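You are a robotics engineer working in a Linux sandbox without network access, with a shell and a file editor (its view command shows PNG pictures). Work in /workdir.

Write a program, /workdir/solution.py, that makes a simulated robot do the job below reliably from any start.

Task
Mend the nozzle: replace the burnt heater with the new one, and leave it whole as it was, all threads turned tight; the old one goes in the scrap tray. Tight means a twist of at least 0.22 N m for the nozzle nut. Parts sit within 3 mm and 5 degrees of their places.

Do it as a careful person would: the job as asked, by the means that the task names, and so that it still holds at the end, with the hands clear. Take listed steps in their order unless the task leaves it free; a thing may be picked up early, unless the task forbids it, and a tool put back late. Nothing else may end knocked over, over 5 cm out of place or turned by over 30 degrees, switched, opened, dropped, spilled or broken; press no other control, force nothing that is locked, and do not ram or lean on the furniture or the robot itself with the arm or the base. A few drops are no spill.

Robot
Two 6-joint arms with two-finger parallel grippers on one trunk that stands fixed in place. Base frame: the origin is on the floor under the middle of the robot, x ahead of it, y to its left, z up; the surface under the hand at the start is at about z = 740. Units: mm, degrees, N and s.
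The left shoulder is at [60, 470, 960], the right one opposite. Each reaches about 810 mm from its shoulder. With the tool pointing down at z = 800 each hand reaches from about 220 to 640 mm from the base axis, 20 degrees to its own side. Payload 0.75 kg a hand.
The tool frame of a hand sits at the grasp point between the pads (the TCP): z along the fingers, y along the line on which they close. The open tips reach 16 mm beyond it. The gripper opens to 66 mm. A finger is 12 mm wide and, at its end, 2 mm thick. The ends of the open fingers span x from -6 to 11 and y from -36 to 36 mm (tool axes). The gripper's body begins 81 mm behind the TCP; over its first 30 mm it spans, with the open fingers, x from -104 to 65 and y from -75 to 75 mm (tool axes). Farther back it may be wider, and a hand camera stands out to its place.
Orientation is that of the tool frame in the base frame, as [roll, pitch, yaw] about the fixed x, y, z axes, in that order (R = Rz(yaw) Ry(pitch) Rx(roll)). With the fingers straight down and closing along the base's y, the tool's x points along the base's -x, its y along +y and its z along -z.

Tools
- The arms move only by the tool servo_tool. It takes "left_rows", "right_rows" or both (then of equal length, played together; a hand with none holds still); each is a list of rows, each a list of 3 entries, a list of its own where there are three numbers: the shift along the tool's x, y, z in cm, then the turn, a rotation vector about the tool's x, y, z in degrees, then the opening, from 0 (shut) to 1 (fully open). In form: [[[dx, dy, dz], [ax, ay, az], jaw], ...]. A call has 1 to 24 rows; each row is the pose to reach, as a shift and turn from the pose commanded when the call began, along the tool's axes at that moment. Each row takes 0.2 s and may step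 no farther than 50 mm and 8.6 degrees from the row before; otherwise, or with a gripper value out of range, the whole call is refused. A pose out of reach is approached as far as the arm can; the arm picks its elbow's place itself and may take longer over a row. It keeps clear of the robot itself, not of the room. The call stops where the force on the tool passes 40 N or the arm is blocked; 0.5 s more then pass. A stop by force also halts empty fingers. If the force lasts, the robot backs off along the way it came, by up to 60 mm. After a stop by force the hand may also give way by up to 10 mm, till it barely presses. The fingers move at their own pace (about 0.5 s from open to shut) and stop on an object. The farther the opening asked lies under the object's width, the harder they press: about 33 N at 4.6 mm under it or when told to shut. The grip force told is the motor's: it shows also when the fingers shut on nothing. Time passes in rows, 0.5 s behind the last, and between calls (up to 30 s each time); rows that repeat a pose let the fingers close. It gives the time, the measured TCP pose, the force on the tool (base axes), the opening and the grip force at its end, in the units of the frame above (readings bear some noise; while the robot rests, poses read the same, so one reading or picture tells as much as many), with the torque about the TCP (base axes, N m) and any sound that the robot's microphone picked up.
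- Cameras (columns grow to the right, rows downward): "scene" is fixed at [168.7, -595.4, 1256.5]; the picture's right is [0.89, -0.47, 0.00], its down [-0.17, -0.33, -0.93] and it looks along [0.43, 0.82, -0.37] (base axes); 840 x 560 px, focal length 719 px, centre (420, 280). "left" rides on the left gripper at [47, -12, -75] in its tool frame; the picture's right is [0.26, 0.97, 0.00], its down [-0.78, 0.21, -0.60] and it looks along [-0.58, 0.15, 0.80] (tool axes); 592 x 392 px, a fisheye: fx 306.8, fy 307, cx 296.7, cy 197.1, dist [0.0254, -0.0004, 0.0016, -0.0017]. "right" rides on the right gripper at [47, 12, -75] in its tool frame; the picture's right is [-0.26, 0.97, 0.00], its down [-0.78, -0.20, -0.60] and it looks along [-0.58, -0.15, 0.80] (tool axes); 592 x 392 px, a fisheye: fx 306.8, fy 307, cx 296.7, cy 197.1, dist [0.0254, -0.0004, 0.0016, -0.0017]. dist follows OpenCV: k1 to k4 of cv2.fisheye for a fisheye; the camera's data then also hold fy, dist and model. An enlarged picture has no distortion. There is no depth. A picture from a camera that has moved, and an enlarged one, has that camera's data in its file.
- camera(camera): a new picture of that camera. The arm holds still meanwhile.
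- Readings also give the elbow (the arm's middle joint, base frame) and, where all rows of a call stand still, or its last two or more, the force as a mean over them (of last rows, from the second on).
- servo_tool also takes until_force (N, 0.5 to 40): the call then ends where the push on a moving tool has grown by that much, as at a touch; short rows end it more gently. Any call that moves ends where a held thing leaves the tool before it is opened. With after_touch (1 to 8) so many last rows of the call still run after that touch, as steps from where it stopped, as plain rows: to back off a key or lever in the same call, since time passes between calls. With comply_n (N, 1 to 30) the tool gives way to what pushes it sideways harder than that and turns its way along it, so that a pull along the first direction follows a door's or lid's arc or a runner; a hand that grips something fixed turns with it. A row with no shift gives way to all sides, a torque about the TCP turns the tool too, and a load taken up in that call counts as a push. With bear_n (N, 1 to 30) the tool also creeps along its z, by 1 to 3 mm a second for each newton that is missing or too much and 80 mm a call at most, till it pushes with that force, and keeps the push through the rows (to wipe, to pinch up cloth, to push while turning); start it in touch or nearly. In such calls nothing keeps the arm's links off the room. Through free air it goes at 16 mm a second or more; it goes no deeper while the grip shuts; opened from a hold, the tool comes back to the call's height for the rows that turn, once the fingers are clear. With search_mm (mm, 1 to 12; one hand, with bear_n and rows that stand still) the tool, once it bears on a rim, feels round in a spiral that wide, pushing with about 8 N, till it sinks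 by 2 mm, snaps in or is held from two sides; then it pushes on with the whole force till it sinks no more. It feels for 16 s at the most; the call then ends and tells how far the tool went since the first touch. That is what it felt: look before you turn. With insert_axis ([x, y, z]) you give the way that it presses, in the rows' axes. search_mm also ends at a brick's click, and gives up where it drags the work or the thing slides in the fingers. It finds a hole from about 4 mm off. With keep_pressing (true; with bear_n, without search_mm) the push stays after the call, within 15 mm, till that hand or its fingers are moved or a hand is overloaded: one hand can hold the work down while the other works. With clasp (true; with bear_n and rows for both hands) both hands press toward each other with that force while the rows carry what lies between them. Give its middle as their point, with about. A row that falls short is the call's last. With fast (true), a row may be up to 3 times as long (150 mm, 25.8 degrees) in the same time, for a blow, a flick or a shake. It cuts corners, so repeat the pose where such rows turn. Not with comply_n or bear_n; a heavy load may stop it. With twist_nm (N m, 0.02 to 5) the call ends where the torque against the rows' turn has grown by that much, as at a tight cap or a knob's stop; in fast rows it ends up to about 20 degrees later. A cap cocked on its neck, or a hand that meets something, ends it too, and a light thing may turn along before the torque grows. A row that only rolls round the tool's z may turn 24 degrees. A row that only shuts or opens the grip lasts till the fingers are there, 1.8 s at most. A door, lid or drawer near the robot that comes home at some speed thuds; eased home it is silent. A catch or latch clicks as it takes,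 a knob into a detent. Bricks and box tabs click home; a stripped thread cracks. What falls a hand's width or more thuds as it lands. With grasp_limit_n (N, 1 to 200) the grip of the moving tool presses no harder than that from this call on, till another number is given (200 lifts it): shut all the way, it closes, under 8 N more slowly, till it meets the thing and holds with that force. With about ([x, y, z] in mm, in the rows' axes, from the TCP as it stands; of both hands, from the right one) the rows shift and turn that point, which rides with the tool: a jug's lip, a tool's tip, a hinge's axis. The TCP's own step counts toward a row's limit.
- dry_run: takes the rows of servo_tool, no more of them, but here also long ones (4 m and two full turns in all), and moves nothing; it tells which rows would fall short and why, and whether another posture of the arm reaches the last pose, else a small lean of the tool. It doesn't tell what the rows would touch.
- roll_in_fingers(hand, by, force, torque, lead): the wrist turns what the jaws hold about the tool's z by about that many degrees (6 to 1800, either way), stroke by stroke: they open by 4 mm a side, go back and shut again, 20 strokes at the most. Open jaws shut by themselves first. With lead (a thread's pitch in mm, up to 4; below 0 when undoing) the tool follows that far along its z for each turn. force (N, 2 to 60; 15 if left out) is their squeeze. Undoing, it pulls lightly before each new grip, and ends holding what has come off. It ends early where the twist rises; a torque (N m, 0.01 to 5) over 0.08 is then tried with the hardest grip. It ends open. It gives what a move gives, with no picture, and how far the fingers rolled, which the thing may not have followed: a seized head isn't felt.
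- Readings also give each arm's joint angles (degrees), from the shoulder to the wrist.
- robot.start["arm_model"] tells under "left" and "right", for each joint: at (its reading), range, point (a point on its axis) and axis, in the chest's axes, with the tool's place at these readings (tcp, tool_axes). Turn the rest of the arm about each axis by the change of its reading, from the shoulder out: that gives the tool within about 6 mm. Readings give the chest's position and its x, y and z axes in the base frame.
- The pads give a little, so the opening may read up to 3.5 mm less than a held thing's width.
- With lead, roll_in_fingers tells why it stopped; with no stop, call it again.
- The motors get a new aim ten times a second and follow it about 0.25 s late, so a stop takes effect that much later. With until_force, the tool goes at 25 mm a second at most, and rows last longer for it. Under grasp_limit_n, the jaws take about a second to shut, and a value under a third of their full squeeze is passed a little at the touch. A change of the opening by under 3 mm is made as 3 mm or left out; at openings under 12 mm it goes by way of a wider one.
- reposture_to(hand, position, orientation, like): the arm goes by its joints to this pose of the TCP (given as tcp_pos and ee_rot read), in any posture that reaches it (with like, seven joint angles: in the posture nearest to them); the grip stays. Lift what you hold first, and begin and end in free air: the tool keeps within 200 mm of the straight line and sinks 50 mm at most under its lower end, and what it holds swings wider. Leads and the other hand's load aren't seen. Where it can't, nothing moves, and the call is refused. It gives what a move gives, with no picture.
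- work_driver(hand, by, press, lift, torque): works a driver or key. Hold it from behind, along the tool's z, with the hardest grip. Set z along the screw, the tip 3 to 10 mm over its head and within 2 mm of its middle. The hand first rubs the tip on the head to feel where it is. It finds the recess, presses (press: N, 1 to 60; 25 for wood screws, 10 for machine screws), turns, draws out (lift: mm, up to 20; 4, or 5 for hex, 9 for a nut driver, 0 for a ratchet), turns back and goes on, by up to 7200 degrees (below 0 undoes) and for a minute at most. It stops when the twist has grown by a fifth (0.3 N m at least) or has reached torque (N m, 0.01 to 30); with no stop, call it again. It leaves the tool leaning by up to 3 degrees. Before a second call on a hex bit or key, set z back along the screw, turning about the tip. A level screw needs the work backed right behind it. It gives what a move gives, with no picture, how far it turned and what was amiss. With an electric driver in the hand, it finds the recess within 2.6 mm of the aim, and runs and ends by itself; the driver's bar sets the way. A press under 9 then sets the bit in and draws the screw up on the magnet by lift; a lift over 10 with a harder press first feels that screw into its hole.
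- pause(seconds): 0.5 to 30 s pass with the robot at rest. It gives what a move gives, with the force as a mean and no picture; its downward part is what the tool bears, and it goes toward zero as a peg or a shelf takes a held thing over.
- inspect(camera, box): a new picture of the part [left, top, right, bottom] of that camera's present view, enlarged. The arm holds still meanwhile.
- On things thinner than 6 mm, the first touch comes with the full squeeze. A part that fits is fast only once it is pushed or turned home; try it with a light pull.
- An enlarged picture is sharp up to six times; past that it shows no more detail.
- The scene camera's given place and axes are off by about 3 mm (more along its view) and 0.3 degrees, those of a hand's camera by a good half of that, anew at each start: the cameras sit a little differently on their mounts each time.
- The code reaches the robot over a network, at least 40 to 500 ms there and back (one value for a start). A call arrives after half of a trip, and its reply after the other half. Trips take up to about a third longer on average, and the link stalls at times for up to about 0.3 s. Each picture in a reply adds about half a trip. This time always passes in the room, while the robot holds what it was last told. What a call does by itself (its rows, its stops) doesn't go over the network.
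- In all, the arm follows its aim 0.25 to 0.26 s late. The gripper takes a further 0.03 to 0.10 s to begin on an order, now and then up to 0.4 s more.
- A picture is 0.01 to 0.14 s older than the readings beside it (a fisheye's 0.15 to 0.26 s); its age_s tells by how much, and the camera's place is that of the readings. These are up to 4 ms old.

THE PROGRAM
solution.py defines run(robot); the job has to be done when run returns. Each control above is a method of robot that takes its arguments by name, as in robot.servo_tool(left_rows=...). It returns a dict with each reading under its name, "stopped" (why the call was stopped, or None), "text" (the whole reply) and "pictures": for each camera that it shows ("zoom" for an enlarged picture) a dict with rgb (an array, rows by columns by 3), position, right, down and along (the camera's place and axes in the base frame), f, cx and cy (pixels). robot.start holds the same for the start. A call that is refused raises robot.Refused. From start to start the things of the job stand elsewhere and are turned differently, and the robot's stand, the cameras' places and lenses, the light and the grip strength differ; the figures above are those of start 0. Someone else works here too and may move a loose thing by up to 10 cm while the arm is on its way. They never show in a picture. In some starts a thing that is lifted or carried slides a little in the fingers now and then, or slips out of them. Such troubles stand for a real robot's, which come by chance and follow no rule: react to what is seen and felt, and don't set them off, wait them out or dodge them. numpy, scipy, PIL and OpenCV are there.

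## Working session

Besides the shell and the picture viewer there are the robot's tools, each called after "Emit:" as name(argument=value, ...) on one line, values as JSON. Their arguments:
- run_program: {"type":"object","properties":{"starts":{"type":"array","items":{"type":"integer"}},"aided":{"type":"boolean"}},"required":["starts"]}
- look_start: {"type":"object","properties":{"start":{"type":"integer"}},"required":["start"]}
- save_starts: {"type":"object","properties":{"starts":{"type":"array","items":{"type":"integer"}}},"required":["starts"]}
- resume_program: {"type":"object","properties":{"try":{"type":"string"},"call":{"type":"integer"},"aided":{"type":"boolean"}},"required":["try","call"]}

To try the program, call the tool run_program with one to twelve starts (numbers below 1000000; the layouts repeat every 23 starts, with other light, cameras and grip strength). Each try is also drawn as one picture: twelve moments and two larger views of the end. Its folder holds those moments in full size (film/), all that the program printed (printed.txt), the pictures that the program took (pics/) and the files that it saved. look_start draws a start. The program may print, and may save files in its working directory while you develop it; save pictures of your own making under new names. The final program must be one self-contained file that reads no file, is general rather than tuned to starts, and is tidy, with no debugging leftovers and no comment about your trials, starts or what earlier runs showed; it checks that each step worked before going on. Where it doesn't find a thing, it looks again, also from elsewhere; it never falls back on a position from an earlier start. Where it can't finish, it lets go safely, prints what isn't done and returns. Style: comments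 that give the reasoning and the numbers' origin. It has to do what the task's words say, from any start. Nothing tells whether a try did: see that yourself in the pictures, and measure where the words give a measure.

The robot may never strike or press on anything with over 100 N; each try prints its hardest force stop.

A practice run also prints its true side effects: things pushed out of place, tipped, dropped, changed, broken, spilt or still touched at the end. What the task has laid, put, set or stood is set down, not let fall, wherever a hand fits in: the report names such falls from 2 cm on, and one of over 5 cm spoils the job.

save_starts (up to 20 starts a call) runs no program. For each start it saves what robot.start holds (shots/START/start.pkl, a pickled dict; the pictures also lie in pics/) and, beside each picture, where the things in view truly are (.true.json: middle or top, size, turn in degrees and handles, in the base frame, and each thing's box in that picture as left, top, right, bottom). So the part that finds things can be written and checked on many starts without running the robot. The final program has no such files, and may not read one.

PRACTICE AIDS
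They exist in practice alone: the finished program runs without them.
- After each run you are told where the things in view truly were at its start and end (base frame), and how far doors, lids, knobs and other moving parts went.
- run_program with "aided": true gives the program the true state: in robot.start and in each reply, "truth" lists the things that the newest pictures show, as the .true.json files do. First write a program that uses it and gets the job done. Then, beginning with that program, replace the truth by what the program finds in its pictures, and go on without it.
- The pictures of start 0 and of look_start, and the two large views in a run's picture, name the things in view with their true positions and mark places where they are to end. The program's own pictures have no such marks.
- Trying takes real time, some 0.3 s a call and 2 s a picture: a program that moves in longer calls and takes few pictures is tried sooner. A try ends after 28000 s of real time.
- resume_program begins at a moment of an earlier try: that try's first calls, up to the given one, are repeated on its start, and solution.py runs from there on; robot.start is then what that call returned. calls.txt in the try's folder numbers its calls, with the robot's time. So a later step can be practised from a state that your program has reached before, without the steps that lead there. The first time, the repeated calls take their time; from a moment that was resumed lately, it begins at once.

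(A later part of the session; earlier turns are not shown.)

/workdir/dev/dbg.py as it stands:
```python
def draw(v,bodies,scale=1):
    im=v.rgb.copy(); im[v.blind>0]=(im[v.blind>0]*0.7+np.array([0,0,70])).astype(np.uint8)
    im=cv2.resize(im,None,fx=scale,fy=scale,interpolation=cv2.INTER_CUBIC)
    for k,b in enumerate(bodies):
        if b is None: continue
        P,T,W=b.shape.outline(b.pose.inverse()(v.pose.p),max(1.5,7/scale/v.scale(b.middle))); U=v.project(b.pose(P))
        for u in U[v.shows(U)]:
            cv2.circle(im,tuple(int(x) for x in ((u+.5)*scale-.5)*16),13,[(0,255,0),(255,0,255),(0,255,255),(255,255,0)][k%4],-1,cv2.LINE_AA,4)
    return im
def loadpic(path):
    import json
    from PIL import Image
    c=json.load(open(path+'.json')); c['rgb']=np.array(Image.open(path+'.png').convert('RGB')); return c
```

```bash
cd /workdir && ls && ls src dev && wc -l src/*.py && cat dev/build.sh && cat src/a_geometry.py src/b_vision.py
```

```text
__pycache__
dev
pics
runs
shots
solution.py
src
start0
dev:
build.sh
bundle.py
dbg.py
e1.py
e10.py
e2.py
e3.py
e4.py
e5.py
e6.py
e7.py
e8.py
e9.py
hooks.py
kin.py
l.sh
lagfit.py
lib0.py
lib1.py
mont.py
off.py
slides.py
vis0.py

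src:
a_geometry.py
b_vision.py
c_arm.py
d_job.py
e_steps.py
  269 src/a_geometry.py
  288 src/b_vision.py
  251 src/c_arm.py
  269 src/d_job.py
  464 src/e_steps.py
 1541 total
#!/bin/bash
cd /workdir
if [ "$1" = final ]; then cat src/[a-z]_*.py > solution.py
else { cat src/[a-z]_*.py; echo; echo; sed '/^def loadpic/,$d' dev/dbg.py; cat dev/hooks.py; } > solution.py; fi
python3 -m py_compile solution.py && wc -l solution.py
"""Replace the burnt heater of the hot-runner nozzle.

The nozzle is a stack on a bolted post: ring, heater, cover tube, copper tip, nut.
The tip's collar (17 mm) is slimmer than the thread (20 mm) that heater and cover must
pass anyway, so the tip stays in its seat.  The order is: nut off, cover off, old heater
to the tray, new heater on, cover on, nut on and tight.

The arms are soft and read some millimetres and degrees wrong, while the fits leave about
1 mm.  So every part is measured by fitting its known outline to a picture, the bolted
base serves as the yardstick for the arm, and the joints' friction is offset in each move.

Units: mm, N, N m; angles in degrees unless a name says otherwise.
"""
import collections
import copy
import functools
import itertools

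import cv2
import numpy as np
from scipy.spatial.transform import Rotation

TABLE = 740.0  # height of the work top, from the robot's description
MIDDLE = np.array([500, 0, TABLE])  # of what the arms can reach
X, Y, Z = np.eye(3)


class Trouble(Exception):
    """A step did not work; the text says what was seen or felt."""


class Missing(Trouble):
    """No camera shows a thing from anywhere, so that trying again is of no use."""


# ---------------------------------------------------------------- poses

def turn(axis, degrees):
    """Rotation matrix about a unit axis."""
    return Rotation.from_rotvec(np.radians(degrees) * np.asarray(axis, float)).as_matrix()


def rotvec(matrix):
    """Rotation vector of a matrix, in degrees."""
    return Rotation.from_matrix(matrix).as_rotvec(degrees=True)


def swing(a, b):
    """The smallest rotation that takes unit vector a to unit vector b."""
    normal = np.cross(a, b)
    size = np.linalg.norm(normal)
    if size < 1e-9:
        return np.eye(3) if a @ b > 0 else turn(X, 180)
    return turn(normal / size, np.degrees(np.arctan2(size, a @ b)))


def bearing(vector):
    """Direction of a vector seen from above."""
    return np.degrees(np.arctan2(vector[1], vector[0]))


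def angle_between(a, b):
    return np.degrees(np.arccos(np.clip(a @ b, -1, 1)))


class Pose:
    """A rigid frame: origin p, axes in the columns of R."""

    def __init__(self, p, R=None):
        self.p = np.array(p, float)
        self.R = np.eye(3) if R is None else np.array(R, float)

    def __matmul__(self, other):
        return Pose(self(other.p), self.R @ other.R)

    def __call__(self, points):
        return np.asarray(points, float) @ self.R.T + self.p

    def inverse(self):
        return Pose(-self.R.T @ self.p, self.R.T)

    def shifted(self, step):
        return Pose(self.p + step, self.R)

    def turned(self, rotation, about):
        return Pose(about + rotation @ (self.p - about), rotation @ self.R)

    def towards(self, other, share):
        step = Rotation.from_rotvec(share * rotvec(other.R @ self.R.T), degrees=True)
        return Pose(self.p + share * (other.p - self.p), step.as_matrix() @ self.R)

    @property
    def axis(self):
        return self.R[:, 2]


# ---------------------------------------------------------------- shapes

class Solid:
    """An upright cylinder (half = radius) or box (half = two half widths) on a shape's axis.

    trust weighs its edges in a fit; colour names the test that its surface should pass.
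    """

    def __init__(self, half, low, high, trust=1.0, colour=None):
        self.round = np.isscalar(half)
        self.half = np.array([half, half] if self.round else half, float)
        self.low, self.high, self.trust, self.colour = low, high, trust, colour

    def hides(self, points, eye):
        """Which of the points have this solid between themselves and the eye."""
        skin = 0.15  # points on the solid's own surface must stay visible
        way = eye - points
        way = np.where(np.abs(way) < 1e-9, 1e-9, way)
        first = (np.r_[-self.half, self.low] + skin - points) / way
        last = (np.r_[self.half, self.high] - skin - points) / way
        enter = np.maximum(np.minimum(first, last).max(1), 0)
        leave = np.minimum(np.maximum(first, last).min(1), 1)
        if self.round:
            a = (way[:, :2] ** 2).sum(1)
            b = (points[:, :2] * way[:, :2]).sum(1)
            c = (points[:, :2] ** 2).sum(1) - (self.half[0] - skin) ** 2
            root = np.sqrt(np.maximum(b * b - a * c, 0))
            enter, leave = np.maximum(enter, (-b - root) / a), np.minimum(leave, (root - b) / a)
        return enter < leave

    def distance(self, points):
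        """Distance of points from the solid, negative inside."""
        if self.round:
            sides = [np.hypot(points[:, 0], points[:, 1]) - self.half[0]]
        else:
            sides = list((np.abs(points[:, :2]) - self.half).T)
        gaps = np.array(sides + [np.maximum(self.low - points[:, 2], points[:, 2] - self.high)])
        return np.linalg.norm(np.maximum(gaps, 0), axis=0) + np.minimum(gaps.max(0), 0)

    def hull(self, margin=0.0):
        """Points round the lower rim, then round the upper one, that span the solid."""
        rim = circle_points(1, 0, 0.4)[0][:, :2] if self.round else [(1, 1), (-1, 1), (-1, -1), (1, -1)]
        return np.array([[*(self.half + margin) * xy, z]
                         for z in (self.low - margin, self.high + margin) for xy in rim])

    def edges(self, eye, step):
        """Rims and side outlines as seen from the eye: a list of (points, tangents)."""
        if not self.round:
            c = self.hull()
            return [line_points(c[k + i], c[k + (i + 1) % 4], step) for k in (0, 4) for i in range(4)]
        radius, away = self.half[0], np.hypot(eye[0], eye[1])
        found = [circle_points(radius, z, step) for z in (self.low, self.high)]
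        if away > 1.02 * radius:
            for side in (1, -1):
                foot = radius * turn(Z, bearing(eye) + side * np.degrees(np.arccos(radius / away))) @ X
                found.append(line_points(foot + self.low * Z, foot + self.high * Z, step))
        return found

    def surface(self, eye):
        """Some points on the faces that are turned to the eye."""
        if self.round and abs(eye[2]) > 6 * (np.hypot(eye[0], eye[1]) - self.half[0]):  # seen end on
            return circle_points(self.half[0] - 1.5, self.high if eye[2] > 0 else self.low, 8)[0]
        if self.round:
            return np.array([self.half[0] * turn(Z, bearing(eye) + a) @ X + z * Z for a in (-45, 0, 45)
                             for z in np.linspace(self.low, self.high, 6)[1:-1]])
        return np.array([[i * self.half[0], j * self.half[1], self.high]
                         for i in (-0.8, 0, 0.8) for j in (-0.8, -0.4, 0, 0.4, 0.8)])


def line_points(a, b, step):
    length = np.linalg.norm(b - a)
    count = max(1, int(length / step))
    return a + np.outer((np.arange(count) + 0.5) / count, b - a), np.tile((b - a) / length, (count, 1))


def circle_points(radius, z, step):
    a = np.linspace(0, 2 * np.pi, max(12, int(2 * np.pi * radius / step)), endpoint=False)
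    return (np.c_[radius * np.cos(a), radius * np.sin(a), np.full(len(a), z)],
            np.c_[-np.sin(a), np.cos(a), np.zeros(len(a))])


class Shape:
    """Solids on one axis, origin at the foot; rims are further circular edges as (radius, z).

    mouth is the radius of the opening in the top, through which rims in the bore can be seen.
    """

    def __init__(self, name, solids, rims=(), mouth=0.0):
        self.name, self.solids, self.rims, self.mouth = name, solids, rims, mouth
        self.radius = max(s.half.max() for s in solids)
        self.height = max([s.high for s in solids] + [z for _, z in rims])
        self.round = all(s.round for s in solids)

    def hides(self, points, eye):
        return np.any([s.hides(points, eye) for s in self.solids], axis=0)

    def outline(self, eye, step):
        """Visible edge points with their tangents and weights; all in the shape's frame."""
        pieces = [(p, t, s.trust) for s in self.solids for p, t in s.edges(eye, step)]
        pieces += [(*circle_points(radius, z, step), 1.0) for radius, z in self.rims]
        points = np.concatenate([p for p, _, _ in pieces])
        tangents = np.concatenate([t for _, t, _ in pieces])
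        weights = np.concatenate([np.full(len(p), w) for p, _, w in pieces])
        seen = ~self.hides(points, eye)
        if eye[2] > self.height:
            at_top = points + (eye - points) * (self.height - points[:, 2:]) / (eye[2] - points[:, 2:])
            seen |= np.hypot(at_top[:, 0], at_top[:, 1]) < self.mouth
        return points[seen], tangents[seen], weights[seen]

    def swatches(self, eye):
        """(colour, visible surface points) for each solid with a telling colour."""
        patches = [(s.colour, s.surface(eye)) for s in self.solids if s.colour]
        return [(colour, points[~self.hides(points, eye)]) for colour, points in patches]


# Sizes are those at which the edges show in enlarged pictures, chamfers and windings included.
HEATER_RIMS = [(12.3, 62), (11.3, 61), (12.3, 0)]
NEW_HEATER = Shape("new heater", [Solid(15.15, 0.5, 62, colour="brass")], HEATER_RIMS, 12.3)
OLD_HEATER = Shape("burnt heater", [Solid(15.15, 0.5, 62, colour="dark")], HEATER_RIMS, 12.3)
COVER = Shape("cover tube", [Solid(19.1, 0.3, 67, colour="steel")], [(11.2, 67), (19.1, 63.7), (16, 0)])
NUT = Shape("nozzle nut", [Solid(17.1, 0.3, 24.7, colour="dark")], [(16.8, 25), (5.8, 25), (17.1, 22), (10.2, 0)])
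HEATERS = (NEW_HEATER, OLD_HEATER)  # both ends of a heater are alike
TRAY = Shape("scrap tray", [Solid((60, 80), 0, 35, colour="red")])

# Heights on the nozzle, above the table.
RING_TOP, POST_TOP, THREAD_TOP, COLLAR_TOP, TIP_TOP = 52.0, 117.0, 131.5, 140.0, 155.0
NUT_SEAT = RING_TOP + COVER.height
PITCH, THREAD_TURNS = 1.5, 4.0
NUT_FREE = NUT_SEAT + PITCH * THREAD_TURNS
# Plate, block, neck, ring, post, thread and the tip's collar and cone.  The ring has some play
# and the thread shows many edges, so they count for less in a fit.
BASE = [Solid((44.65, 69.7), 0.5, 11.5, colour="dark"), Solid((29.5, 33.9), 11.5, 29.5, 0.5), Solid(25, 29.5, 42, 0.5),
        Solid(22.1, 42, RING_TOP, 0.3), Solid(11, RING_TOP, POST_TOP - 1.5),
        Solid(9.8, POST_TOP - 1.5, THREAD_TOP, 0.3), Solid(8.5, THREAD_TOP, COLLAR_TOP - 0.3),
        Solid(5, COLLAR_TOP - 0.3, 144, 0.2), Solid(2.5, 144, TIP_TOP - 2, 0.0)]


def nozzle_shape(stack):
    """The nozzle with the given parts on it; stack maps each part to the height of its foot."""
    parts = [Solid(s.radius, z, z + s.height, 1.0 if s is NUT else 0.2, s.solids[0].colour)
             for s, z in stack.items()]
    return Shape("nozzle", BASE + parts)


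class Body:
    """A shape at a pose in the room."""

    def __init__(self, shape, pose):
        self.shape, self.pose = shape, pose

    @property
    def middle(self):
        return self.pose(Z * self.shape.height / 2)

    def shifted(self, step):
        return Body(self.shape, self.pose.shifted(step))

    def turned(self, rotation):
        return Body(self.shape, self.pose.turned(rotation, self.middle))

    def flipped(self):
        return self.turned(turn(self.pose.R @ X, 180))

    def distance(self, points):
        local = self.pose.inverse()(points)
        return np.min([s.distance(local) for s in self.shape.solids], axis=0)

    def hulls(self, margin=0.0):
        return [self.pose(s.hull(margin)) for s in self.shape.solids]

    def points(self):
        return np.concatenate(self.hulls())



# ---------------------------------------------------------------- pictures

class Camera:
    """Place and lens of the camera that took a picture."""

    def __init__(self, picture):
        u, _, vt = np.linalg.svd(np.array([picture[k] for k in ("right", "down", "along")], float).T)
        self.pose = Pose(picture["position"], u @ vt)
        self.size = np.array(np.shape(picture["rgb"])[1::-1])
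        self.focal = np.array([picture["f"], picture.get("fy", picture["f"])], float)
        self.centre = np.array([picture["cx"], picture["cy"]], float) - 0.5
        self.fisheye = picture.get("dist") if picture.get("model") == "fisheye" else None

    def moved(self, motion):
        other = copy.copy(self)
        other.pose = motion @ self.pose
        return other

    def project(self, points):
        local = (np.asarray(points, float) - self.pose.p) @ self.pose.R
        flat, depth = local[..., :2], local[..., 2:]
        if self.fisheye is None:
            return self.centre + self.focal * flat / np.maximum(depth, 1.0)
        off = np.maximum(np.linalg.norm(flat, axis=-1, keepdims=True), 1e-9)
        theta = np.minimum(np.arctan2(off, depth), 1.5)
        bent = theta * (1 + sum(k * theta ** (2 * i + 2) for i, k in enumerate(self.fisheye)))
        return self.centre + self.focal * flat * bent / off

    def directions(self, points, tangents):
        """Unit vectors in the picture along edges that run through these points."""
        along = self.project(points + 0.1 * tangents) - self.project(points)
        return along / (np.linalg.norm(along, axis=-1, keepdims=True) + 1e-12)

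    def scale(self, point):
        """Pixels for one millimetre at this point."""
        return self.focal[0] / np.linalg.norm(point - self.pose.p)

    def box(self, points, margin):
        """The part of the frame that holds these points and `margin` mm around them."""
        pixels, margin = self.project(points), margin * self.scale(points.mean(0))
        low = np.clip(pixels.min(0) - margin, 0, self.size - 40)
        high = np.clip(pixels.max(0) + margin, low + 40, self.size)
        return [int(v) for v in (*low, *high)]


class View(Camera):
    """A picture with its camera."""

    def __init__(self, picture):
        super().__init__(picture)
        self.rgb = np.ascontiguousarray(np.asarray(picture["rgb"])[..., :3])
        # Logarithms make an edge equally strong in bright and dim light.
        self.log = cv2.GaussianBlur(np.log(self.rgb.astype(np.float32) + 20), (0, 0), 0.8)
        self.blind = np.zeros(self.rgb.shape[:2], np.uint8)
        self.cache = {}

    def masked(self, hulls):
        """The same view, blind wherever one of these convex clouds of points stands."""
        other = copy.copy(self)
        other.blind = self.blind.copy()
        for points in hulls:
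            points = points[(points - self.pose.p) @ self.pose.axis > 5]
            if len(points) > 2:
                pixels = np.clip(self.project(points), -20000, 20000).astype(np.int32)
                cv2.fillConvexPoly(other.blind, cv2.convexHull(pixels), 1)
        return other

    def pick(self, image, pixels, shrink=1):
        """Values of an image at pixels; the image may be smaller than the picture."""
        at = ((pixels + 0.5) / shrink).astype(int)
        return image[np.clip(at[..., 1], 0, image.shape[0] - 1), np.clip(at[..., 0], 0, image.shape[1] - 1)]

    def frames(self, pixels):
        return ((pixels > 2) & (pixels < self.size - 3)).all(-1)

    def shows(self, pixels):
        return self.frames(pixels) & (self.pick(self.blind, pixels) == 0)

    def edge_maps(self, shrink):
        """Edge strength (0 to 1) for eight edge directions, in a shrunk copy of the picture."""
        if shrink not in self.cache:
            small = cv2.resize(self.log, None, fx=1 / shrink, fy=1 / shrink, interpolation=cv2.INTER_AREA)
            gx, gy = cv2.Sobel(small, cv2.CV_32F, 1, 0) / 8, cv2.Sobel(small, cv2.CV_32F, 0, 1) / 8
            maps = []
            for a in np.arange(8) * np.pi / 8:
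                across = np.linalg.norm(gy * np.cos(a) - gx * np.sin(a), axis=2)
                along = np.linalg.norm(gx * np.cos(a) + gy * np.sin(a), axis=2)
                edge = np.maximum(across - along - 0.005, 0)
                maps.append(cv2.GaussianBlur(edge / (edge + 0.04), (0, 0), 0.6))
            self.cache[shrink] = np.array(maps)
        return self.cache[shrink]

    def table_colour(self):
        """The grey-blue in which this picture shows the work top in front of the robot."""
        pixels = self.project(np.array([450, 0, TABLE]) + grid(240, 2, X, 3 * Y))
        colours = self.pick(self.rgb, pixels[self.shows(pixels)]).astype(float)
        colours = colours[(colours.min(1) > 55) & (colours[:, 0] < 1.12 * colours[:, 2])]
        return np.median(colours, axis=0) if len(colours) > 50 else np.array([115, 127, 135])

    def colour_map(self, colour):
        """Where the picture has the named colour.  Dividing by the table's colour takes out light and cast."""
        if colour not in self.cache:
            smooth = cv2.GaussianBlur(self.rgb.astype(np.float32), (0, 0), 1.0)
            r, g, b = ((smooth + 4) / (self.table_colour() + 4)).transpose(2, 0, 1)
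            light = (r + g + b) / 3
            tests = {"red": (r > 2.6 * g) & (r > 2.6 * b),
                     "brass": (r > 1.35 * b) & (g > 1.15 * b) & (g > 0.6 * r) & (b < 1.1),
                     "dark": (light < 0.6) & (r < 2.6 * g),
                     "steel": (light > 0.3) & (r < 1.4 * b),
                     "table": (light > 0.55) & (light < 1.35) & (r < 1.2 * b) & (r > 0.8 * b)}
            self.cache[colour] = tests[colour].astype(np.float32)
        return self.cache[colour]

    def cluttered(self, pixels):
        """Which pixels show an edge or another colour than the table's."""
        return (self.pick(self.edge_maps(2).max(0), pixels, 2) > 0.35) | (self.pick(self.colour_map("table"), pixels) == 0)

    def is_bare(self, spot, radius):
        offsets = grid(radius, 3)
        pixels = self.project(spot + offsets[np.linalg.norm(offsets, axis=1) < radius])
        return self.shows(pixels).all() and not self.cluttered(pixels).any()

    def patches(self, shape):
        """Up to ten places on the table that stand out from their surroundings by a shape's size and colour."""
        step = 4
        places = MIDDLE + shape.height / 2 * Z + grid(700, step)
        pixels, side = self.project(places), round(np.sqrt(len(places)))
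        hits = self.shows(pixels) * self.cluttered(pixels) * self.pick(self.colour_map(shape.solids[0].colour), pixels)
        middle, round_about = (cv2.GaussianBlur(hits.reshape(side, side), (0, 0), k * shape.radius / step) for k in (1, 4))
        reachable = (places[:, 0] > 170) & (places[:, 0] < 760)
        sharp = np.linalg.norm(places - self.pose.p, axis=1) < 2.2 * self.focal[0]  # a pixel spans under 2.2 mm
        score, found = (middle - round_about).ravel() * reachable * sharp, []
        while len(found) < 10 and score.max() > 0.12:
            found.append(places[score.argmax()])
            score[np.linalg.norm(places - found[-1], axis=1) < 3.5 * shape.radius] = 0
        return found

    def profiles(self, pixels, across, reach):
        """Edge strength on a line across each outline point, from -reach to reach pixels."""
        along = np.c_[-across[:, 1], across[:, 0]]
        strips = (pixels[:, None, None] + np.arange(-reach - 1, reach + 2)[:, None, None] * across[:, None, None]
                  + np.array([-2, 0, 2])[:, None] * along[:, None, None])
        flat = strips.reshape(len(pixels), -1, 2).astype(np.float32)
        values = cv2.remap(self.log, flat[..., 0], flat[..., 1], cv2.INTER_LINEAR,
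                           borderMode=cv2.BORDER_REPLICATE).reshape(strips.shape[:3] + (3,)).mean(2)
        return np.linalg.norm(values[:, 2:] - values[:, :-2], axis=2) / 2


def rate_colour(view, body, offsets):
    """For each offset of a body, how far its surface has the right colours (1: fully)."""
    rating = np.ones(len(offsets))
    for colour, patch in body.shape.swatches(body.pose.inverse()(view.pose.p)):
        pixels = view.project(body.pose(patch) + offsets[:, None])
        seen = view.shows(pixels)
        hits = (view.pick(view.colour_map(colour), pixels) * seen).sum(1)
        # Glare and shade spoil some points, so six in ten earn full marks.
        rating *= 0.25 + 0.75 * np.minimum((hits + 0.5) / (0.6 * seen.sum(1) + 0.6), 1)
    return rating


def rate_edges(view, body, offsets, spacing):
    """For each offset of a body, how far edges lie within about `spacing` mm of its outline."""
    points, tangents, weights = body.shape.outline(body.pose.inverse()(view.pose.p), max(2.5, body.shape.radius / 12))
    points, weights = body.pose(points), np.sqrt(weights)
    along = view.directions(points, tangents @ body.pose.R.T)
    direction = np.round(np.arctan2(along[:, 1], along[:, 0]) / np.pi * 8).astype(int) % 8
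    shrink = int(np.clip(round(0.55 * spacing * view.scale(body.middle)), 1, 12))
    pixels = view.project(points + offsets[:, None])
    seen, strength = view.shows(pixels) * weights, np.zeros(pixels.shape[:2])
    for k, edges in enumerate(view.edge_maps(shrink)):
        strength[:, direction == k] = view.pick(edges, pixels[:, direction == k], shrink)
    # A body of which less than half shows can't earn full marks.
    return (strength * seen).sum(1) / np.maximum(seen.sum(1), 0.5 * weights.sum())


def grid(reach, spacing, first=X, second=Y):
    """Offsets on a square grid in the plane of two directions."""
    steps = spacing * np.arange(-np.ceil(reach / spacing), np.ceil(reach / spacing) + 1)
    return (steps[:, None, None] * first + steps[:, None] * second).reshape(-1, 3)


def shortlist(view, bodies, offsets, spacing, keep):
    """Try each body at all offsets; the best placings of the best few."""
    found = []
    for body in bodies:
        colour = rate_colour(view, body, offsets)
        likely = colour >= min(0.6, colour.max())
        if colour.max() > 0.3:
            rating = colour[likely] * rate_edges(view, body, offsets[likely], spacing)
            found.append((rating.max(), body.shifted(offsets[likely][rating.argmax()])))
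    return [body for _, body in sorted(found, key=lambda pair: -pair[0])[:keep]]


def sweep(view, bodies, reach, spacing, keep=4):
    """Slide bodies up to `reach` mm over the table; the best placings.

    The area is cut into tiles so small that one outline serves for a whole tile.
    """
    middle = bodies[0].middle
    tile = min(max(0.12 * np.linalg.norm(middle - view.pose.p), 8 * spacing), 2 * reach)
    tiles = [step for step in grid(reach - tile / 2, tile)
             if view.frames(view.project(middle + step + grid(tile / 2, tile / 4))).any()]
    return shortlist(view, [body.shifted(step) for step in tiles for body in bodies],
                     grid(tile / 2, spacing), spacing, keep)


def slopes(view, points, across, pivot):
    """Pixels by which points move across their edges for a shift (mm) and a turn (radians) about the pivot."""
    pixels = view.project(points)
    shift = np.stack([((view.project(points + 0.01 * e) - pixels) * across).sum(1) / 0.01 for e in (X, Y, Z)], 1)
    return np.c_[shift, np.cross(points - pivot, shift)]


def nudged(body, step):
    return body.turned(Rotation.from_rotvec(step[3:]).as_matrix()).shifted(step[:3])


def visible_outline(view, body):
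    """Points, unit normals in the picture and weights of the outline that shows, and its share of the whole."""
    pose = body.pose
    points, tangents, weights = body.shape.outline(pose.inverse()(view.pose.p), max(0.8, 3 / view.scale(body.middle)))
    seen = view.shows(view.project(pose(points))) & (weights > 0)
    along = view.directions(pose(points[seen]), tangents[seen] @ pose.R.T)
    return points[seen], np.c_[along[:, 1], -along[:, 0]], weights[seen], weights[seen].sum() / weights.sum()


def refine(view, start, slack, stiffness, needed):
    """Fit a body that is within `slack` mm of its place to the picture's edges.

    stiffness holds the pose where the edges don't settle it.  Returns the fitted body and its
    support: the share of its outline that lies on edges, less for wrong colours, and less if not
    the needed share of it is in view, since a bit of outline would fit any edge.
    """
    body, scale = start, view.scale(start.middle)
    for blur in np.geomspace(max(slack * scale, 2.0), max(0.22 * scale, 1.0), 5 if slack > 1 else 3):
        points, across, weights, share = visible_outline(view, body)
        if len(points) < 15:
            return start, 0.0
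        pixels, reach = view.project(body.pose(points)), int(3 * blur) + 2
        profile = view.profiles(pixels, across, reach)
        a, b, c = profile[:, :-2], profile[:, 1:-1], profile[:, 2:]
        peak = (b > a) & (b >= c) & (b > 0.012)
        where = np.arange(1 - reach, reach) + np.where(peak, (a - c) / np.minimum(a - 2 * b + c, -1e-9) / 2, 0)
        strength = np.where(peak, b / (b + 0.04), 0)
        for _ in range(6):
            world = body.pose(points)
            gaps = where - ((view.project(world) - pixels) * across).sum(1)[:, None]
            pull = strength * np.exp(-0.5 * (gaps / blur) ** 2)
            gap, match = gaps[np.arange(len(gaps)), pull.argmax(1)], pull.max(1)
            slope, weight = slopes(view, world, across, body.middle), match * weights / blur ** 2
            drift = np.r_[body.middle - start.middle, np.radians(rotvec(body.pose.R @ start.pose.R.T))]
            body = nudged(body, np.linalg.solve(slope.T @ (slope * weight[:, None]) + np.diag(stiffness),
                                                slope.T @ (weight * gap) - stiffness * drift))
    support = (match * weights).sum() / weights.sum() * min(1.0, share / needed) ** 2
    return body, support * rate_colour(view, body, np.zeros((1, 3)))[0]


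def hops(view, body, stiffness):
    """Poses some way off in the least certain directions, each with the millimetres by which its outline has moved."""
    points, across, weights, _ = visible_outline(view, body)
    lever = np.repeat([1, body.shape.height / 2], 3)  # makes turns comparable with shifts
    slope = slopes(view, body.pose(points), across, body.middle) / max(0.45 * view.scale(body.middle), 1.5)
    normal = slope.T @ (slope * weights[:, None]) / weights.sum() + np.diag(stiffness)
    values, vectors = np.linalg.eigh(normal / np.outer(lever, lever))
    steps = (vectors / np.sqrt(values)).T / lever
    return [(nudged(body, size * step), 0.45 * abs(size)) for step in steps for size in (0.6, -0.6, 2, -2, 5, -5)]


def best_fit(view, guesses, slack, leeway, needed=0.3):
    """Refine several guesses; the winner and its support.

    leeway is (mm, degrees) that the pose may be off, each one number or three for the room's axes.
    Windings, grooves and chamfers give edges side by side, so the winner hops to get off a wrong one.
    """
    stiffness = 1 / np.r_[np.broadcast_to(leeway[0], 3), np.radians(np.broadcast_to(leeway[1], 3))] ** 2
    best, support, starts = None, 0.0, [(guess, slack) for guess in guesses]
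    for _ in range(5):
        body, rating = max((refine(view, *start, stiffness, needed) for start in starts),
                           key=lambda fit: fit[1], default=(None, 0.0))
        if rating < support + 0.01:
            break
        best, support = body, rating
        if support < 0.2:  # nothing like it
            break
        starts = [(hop, max(0.6, 0.66 * moved)) for hop, moved in hops(view, best, stiffness)]
    return best, support
```

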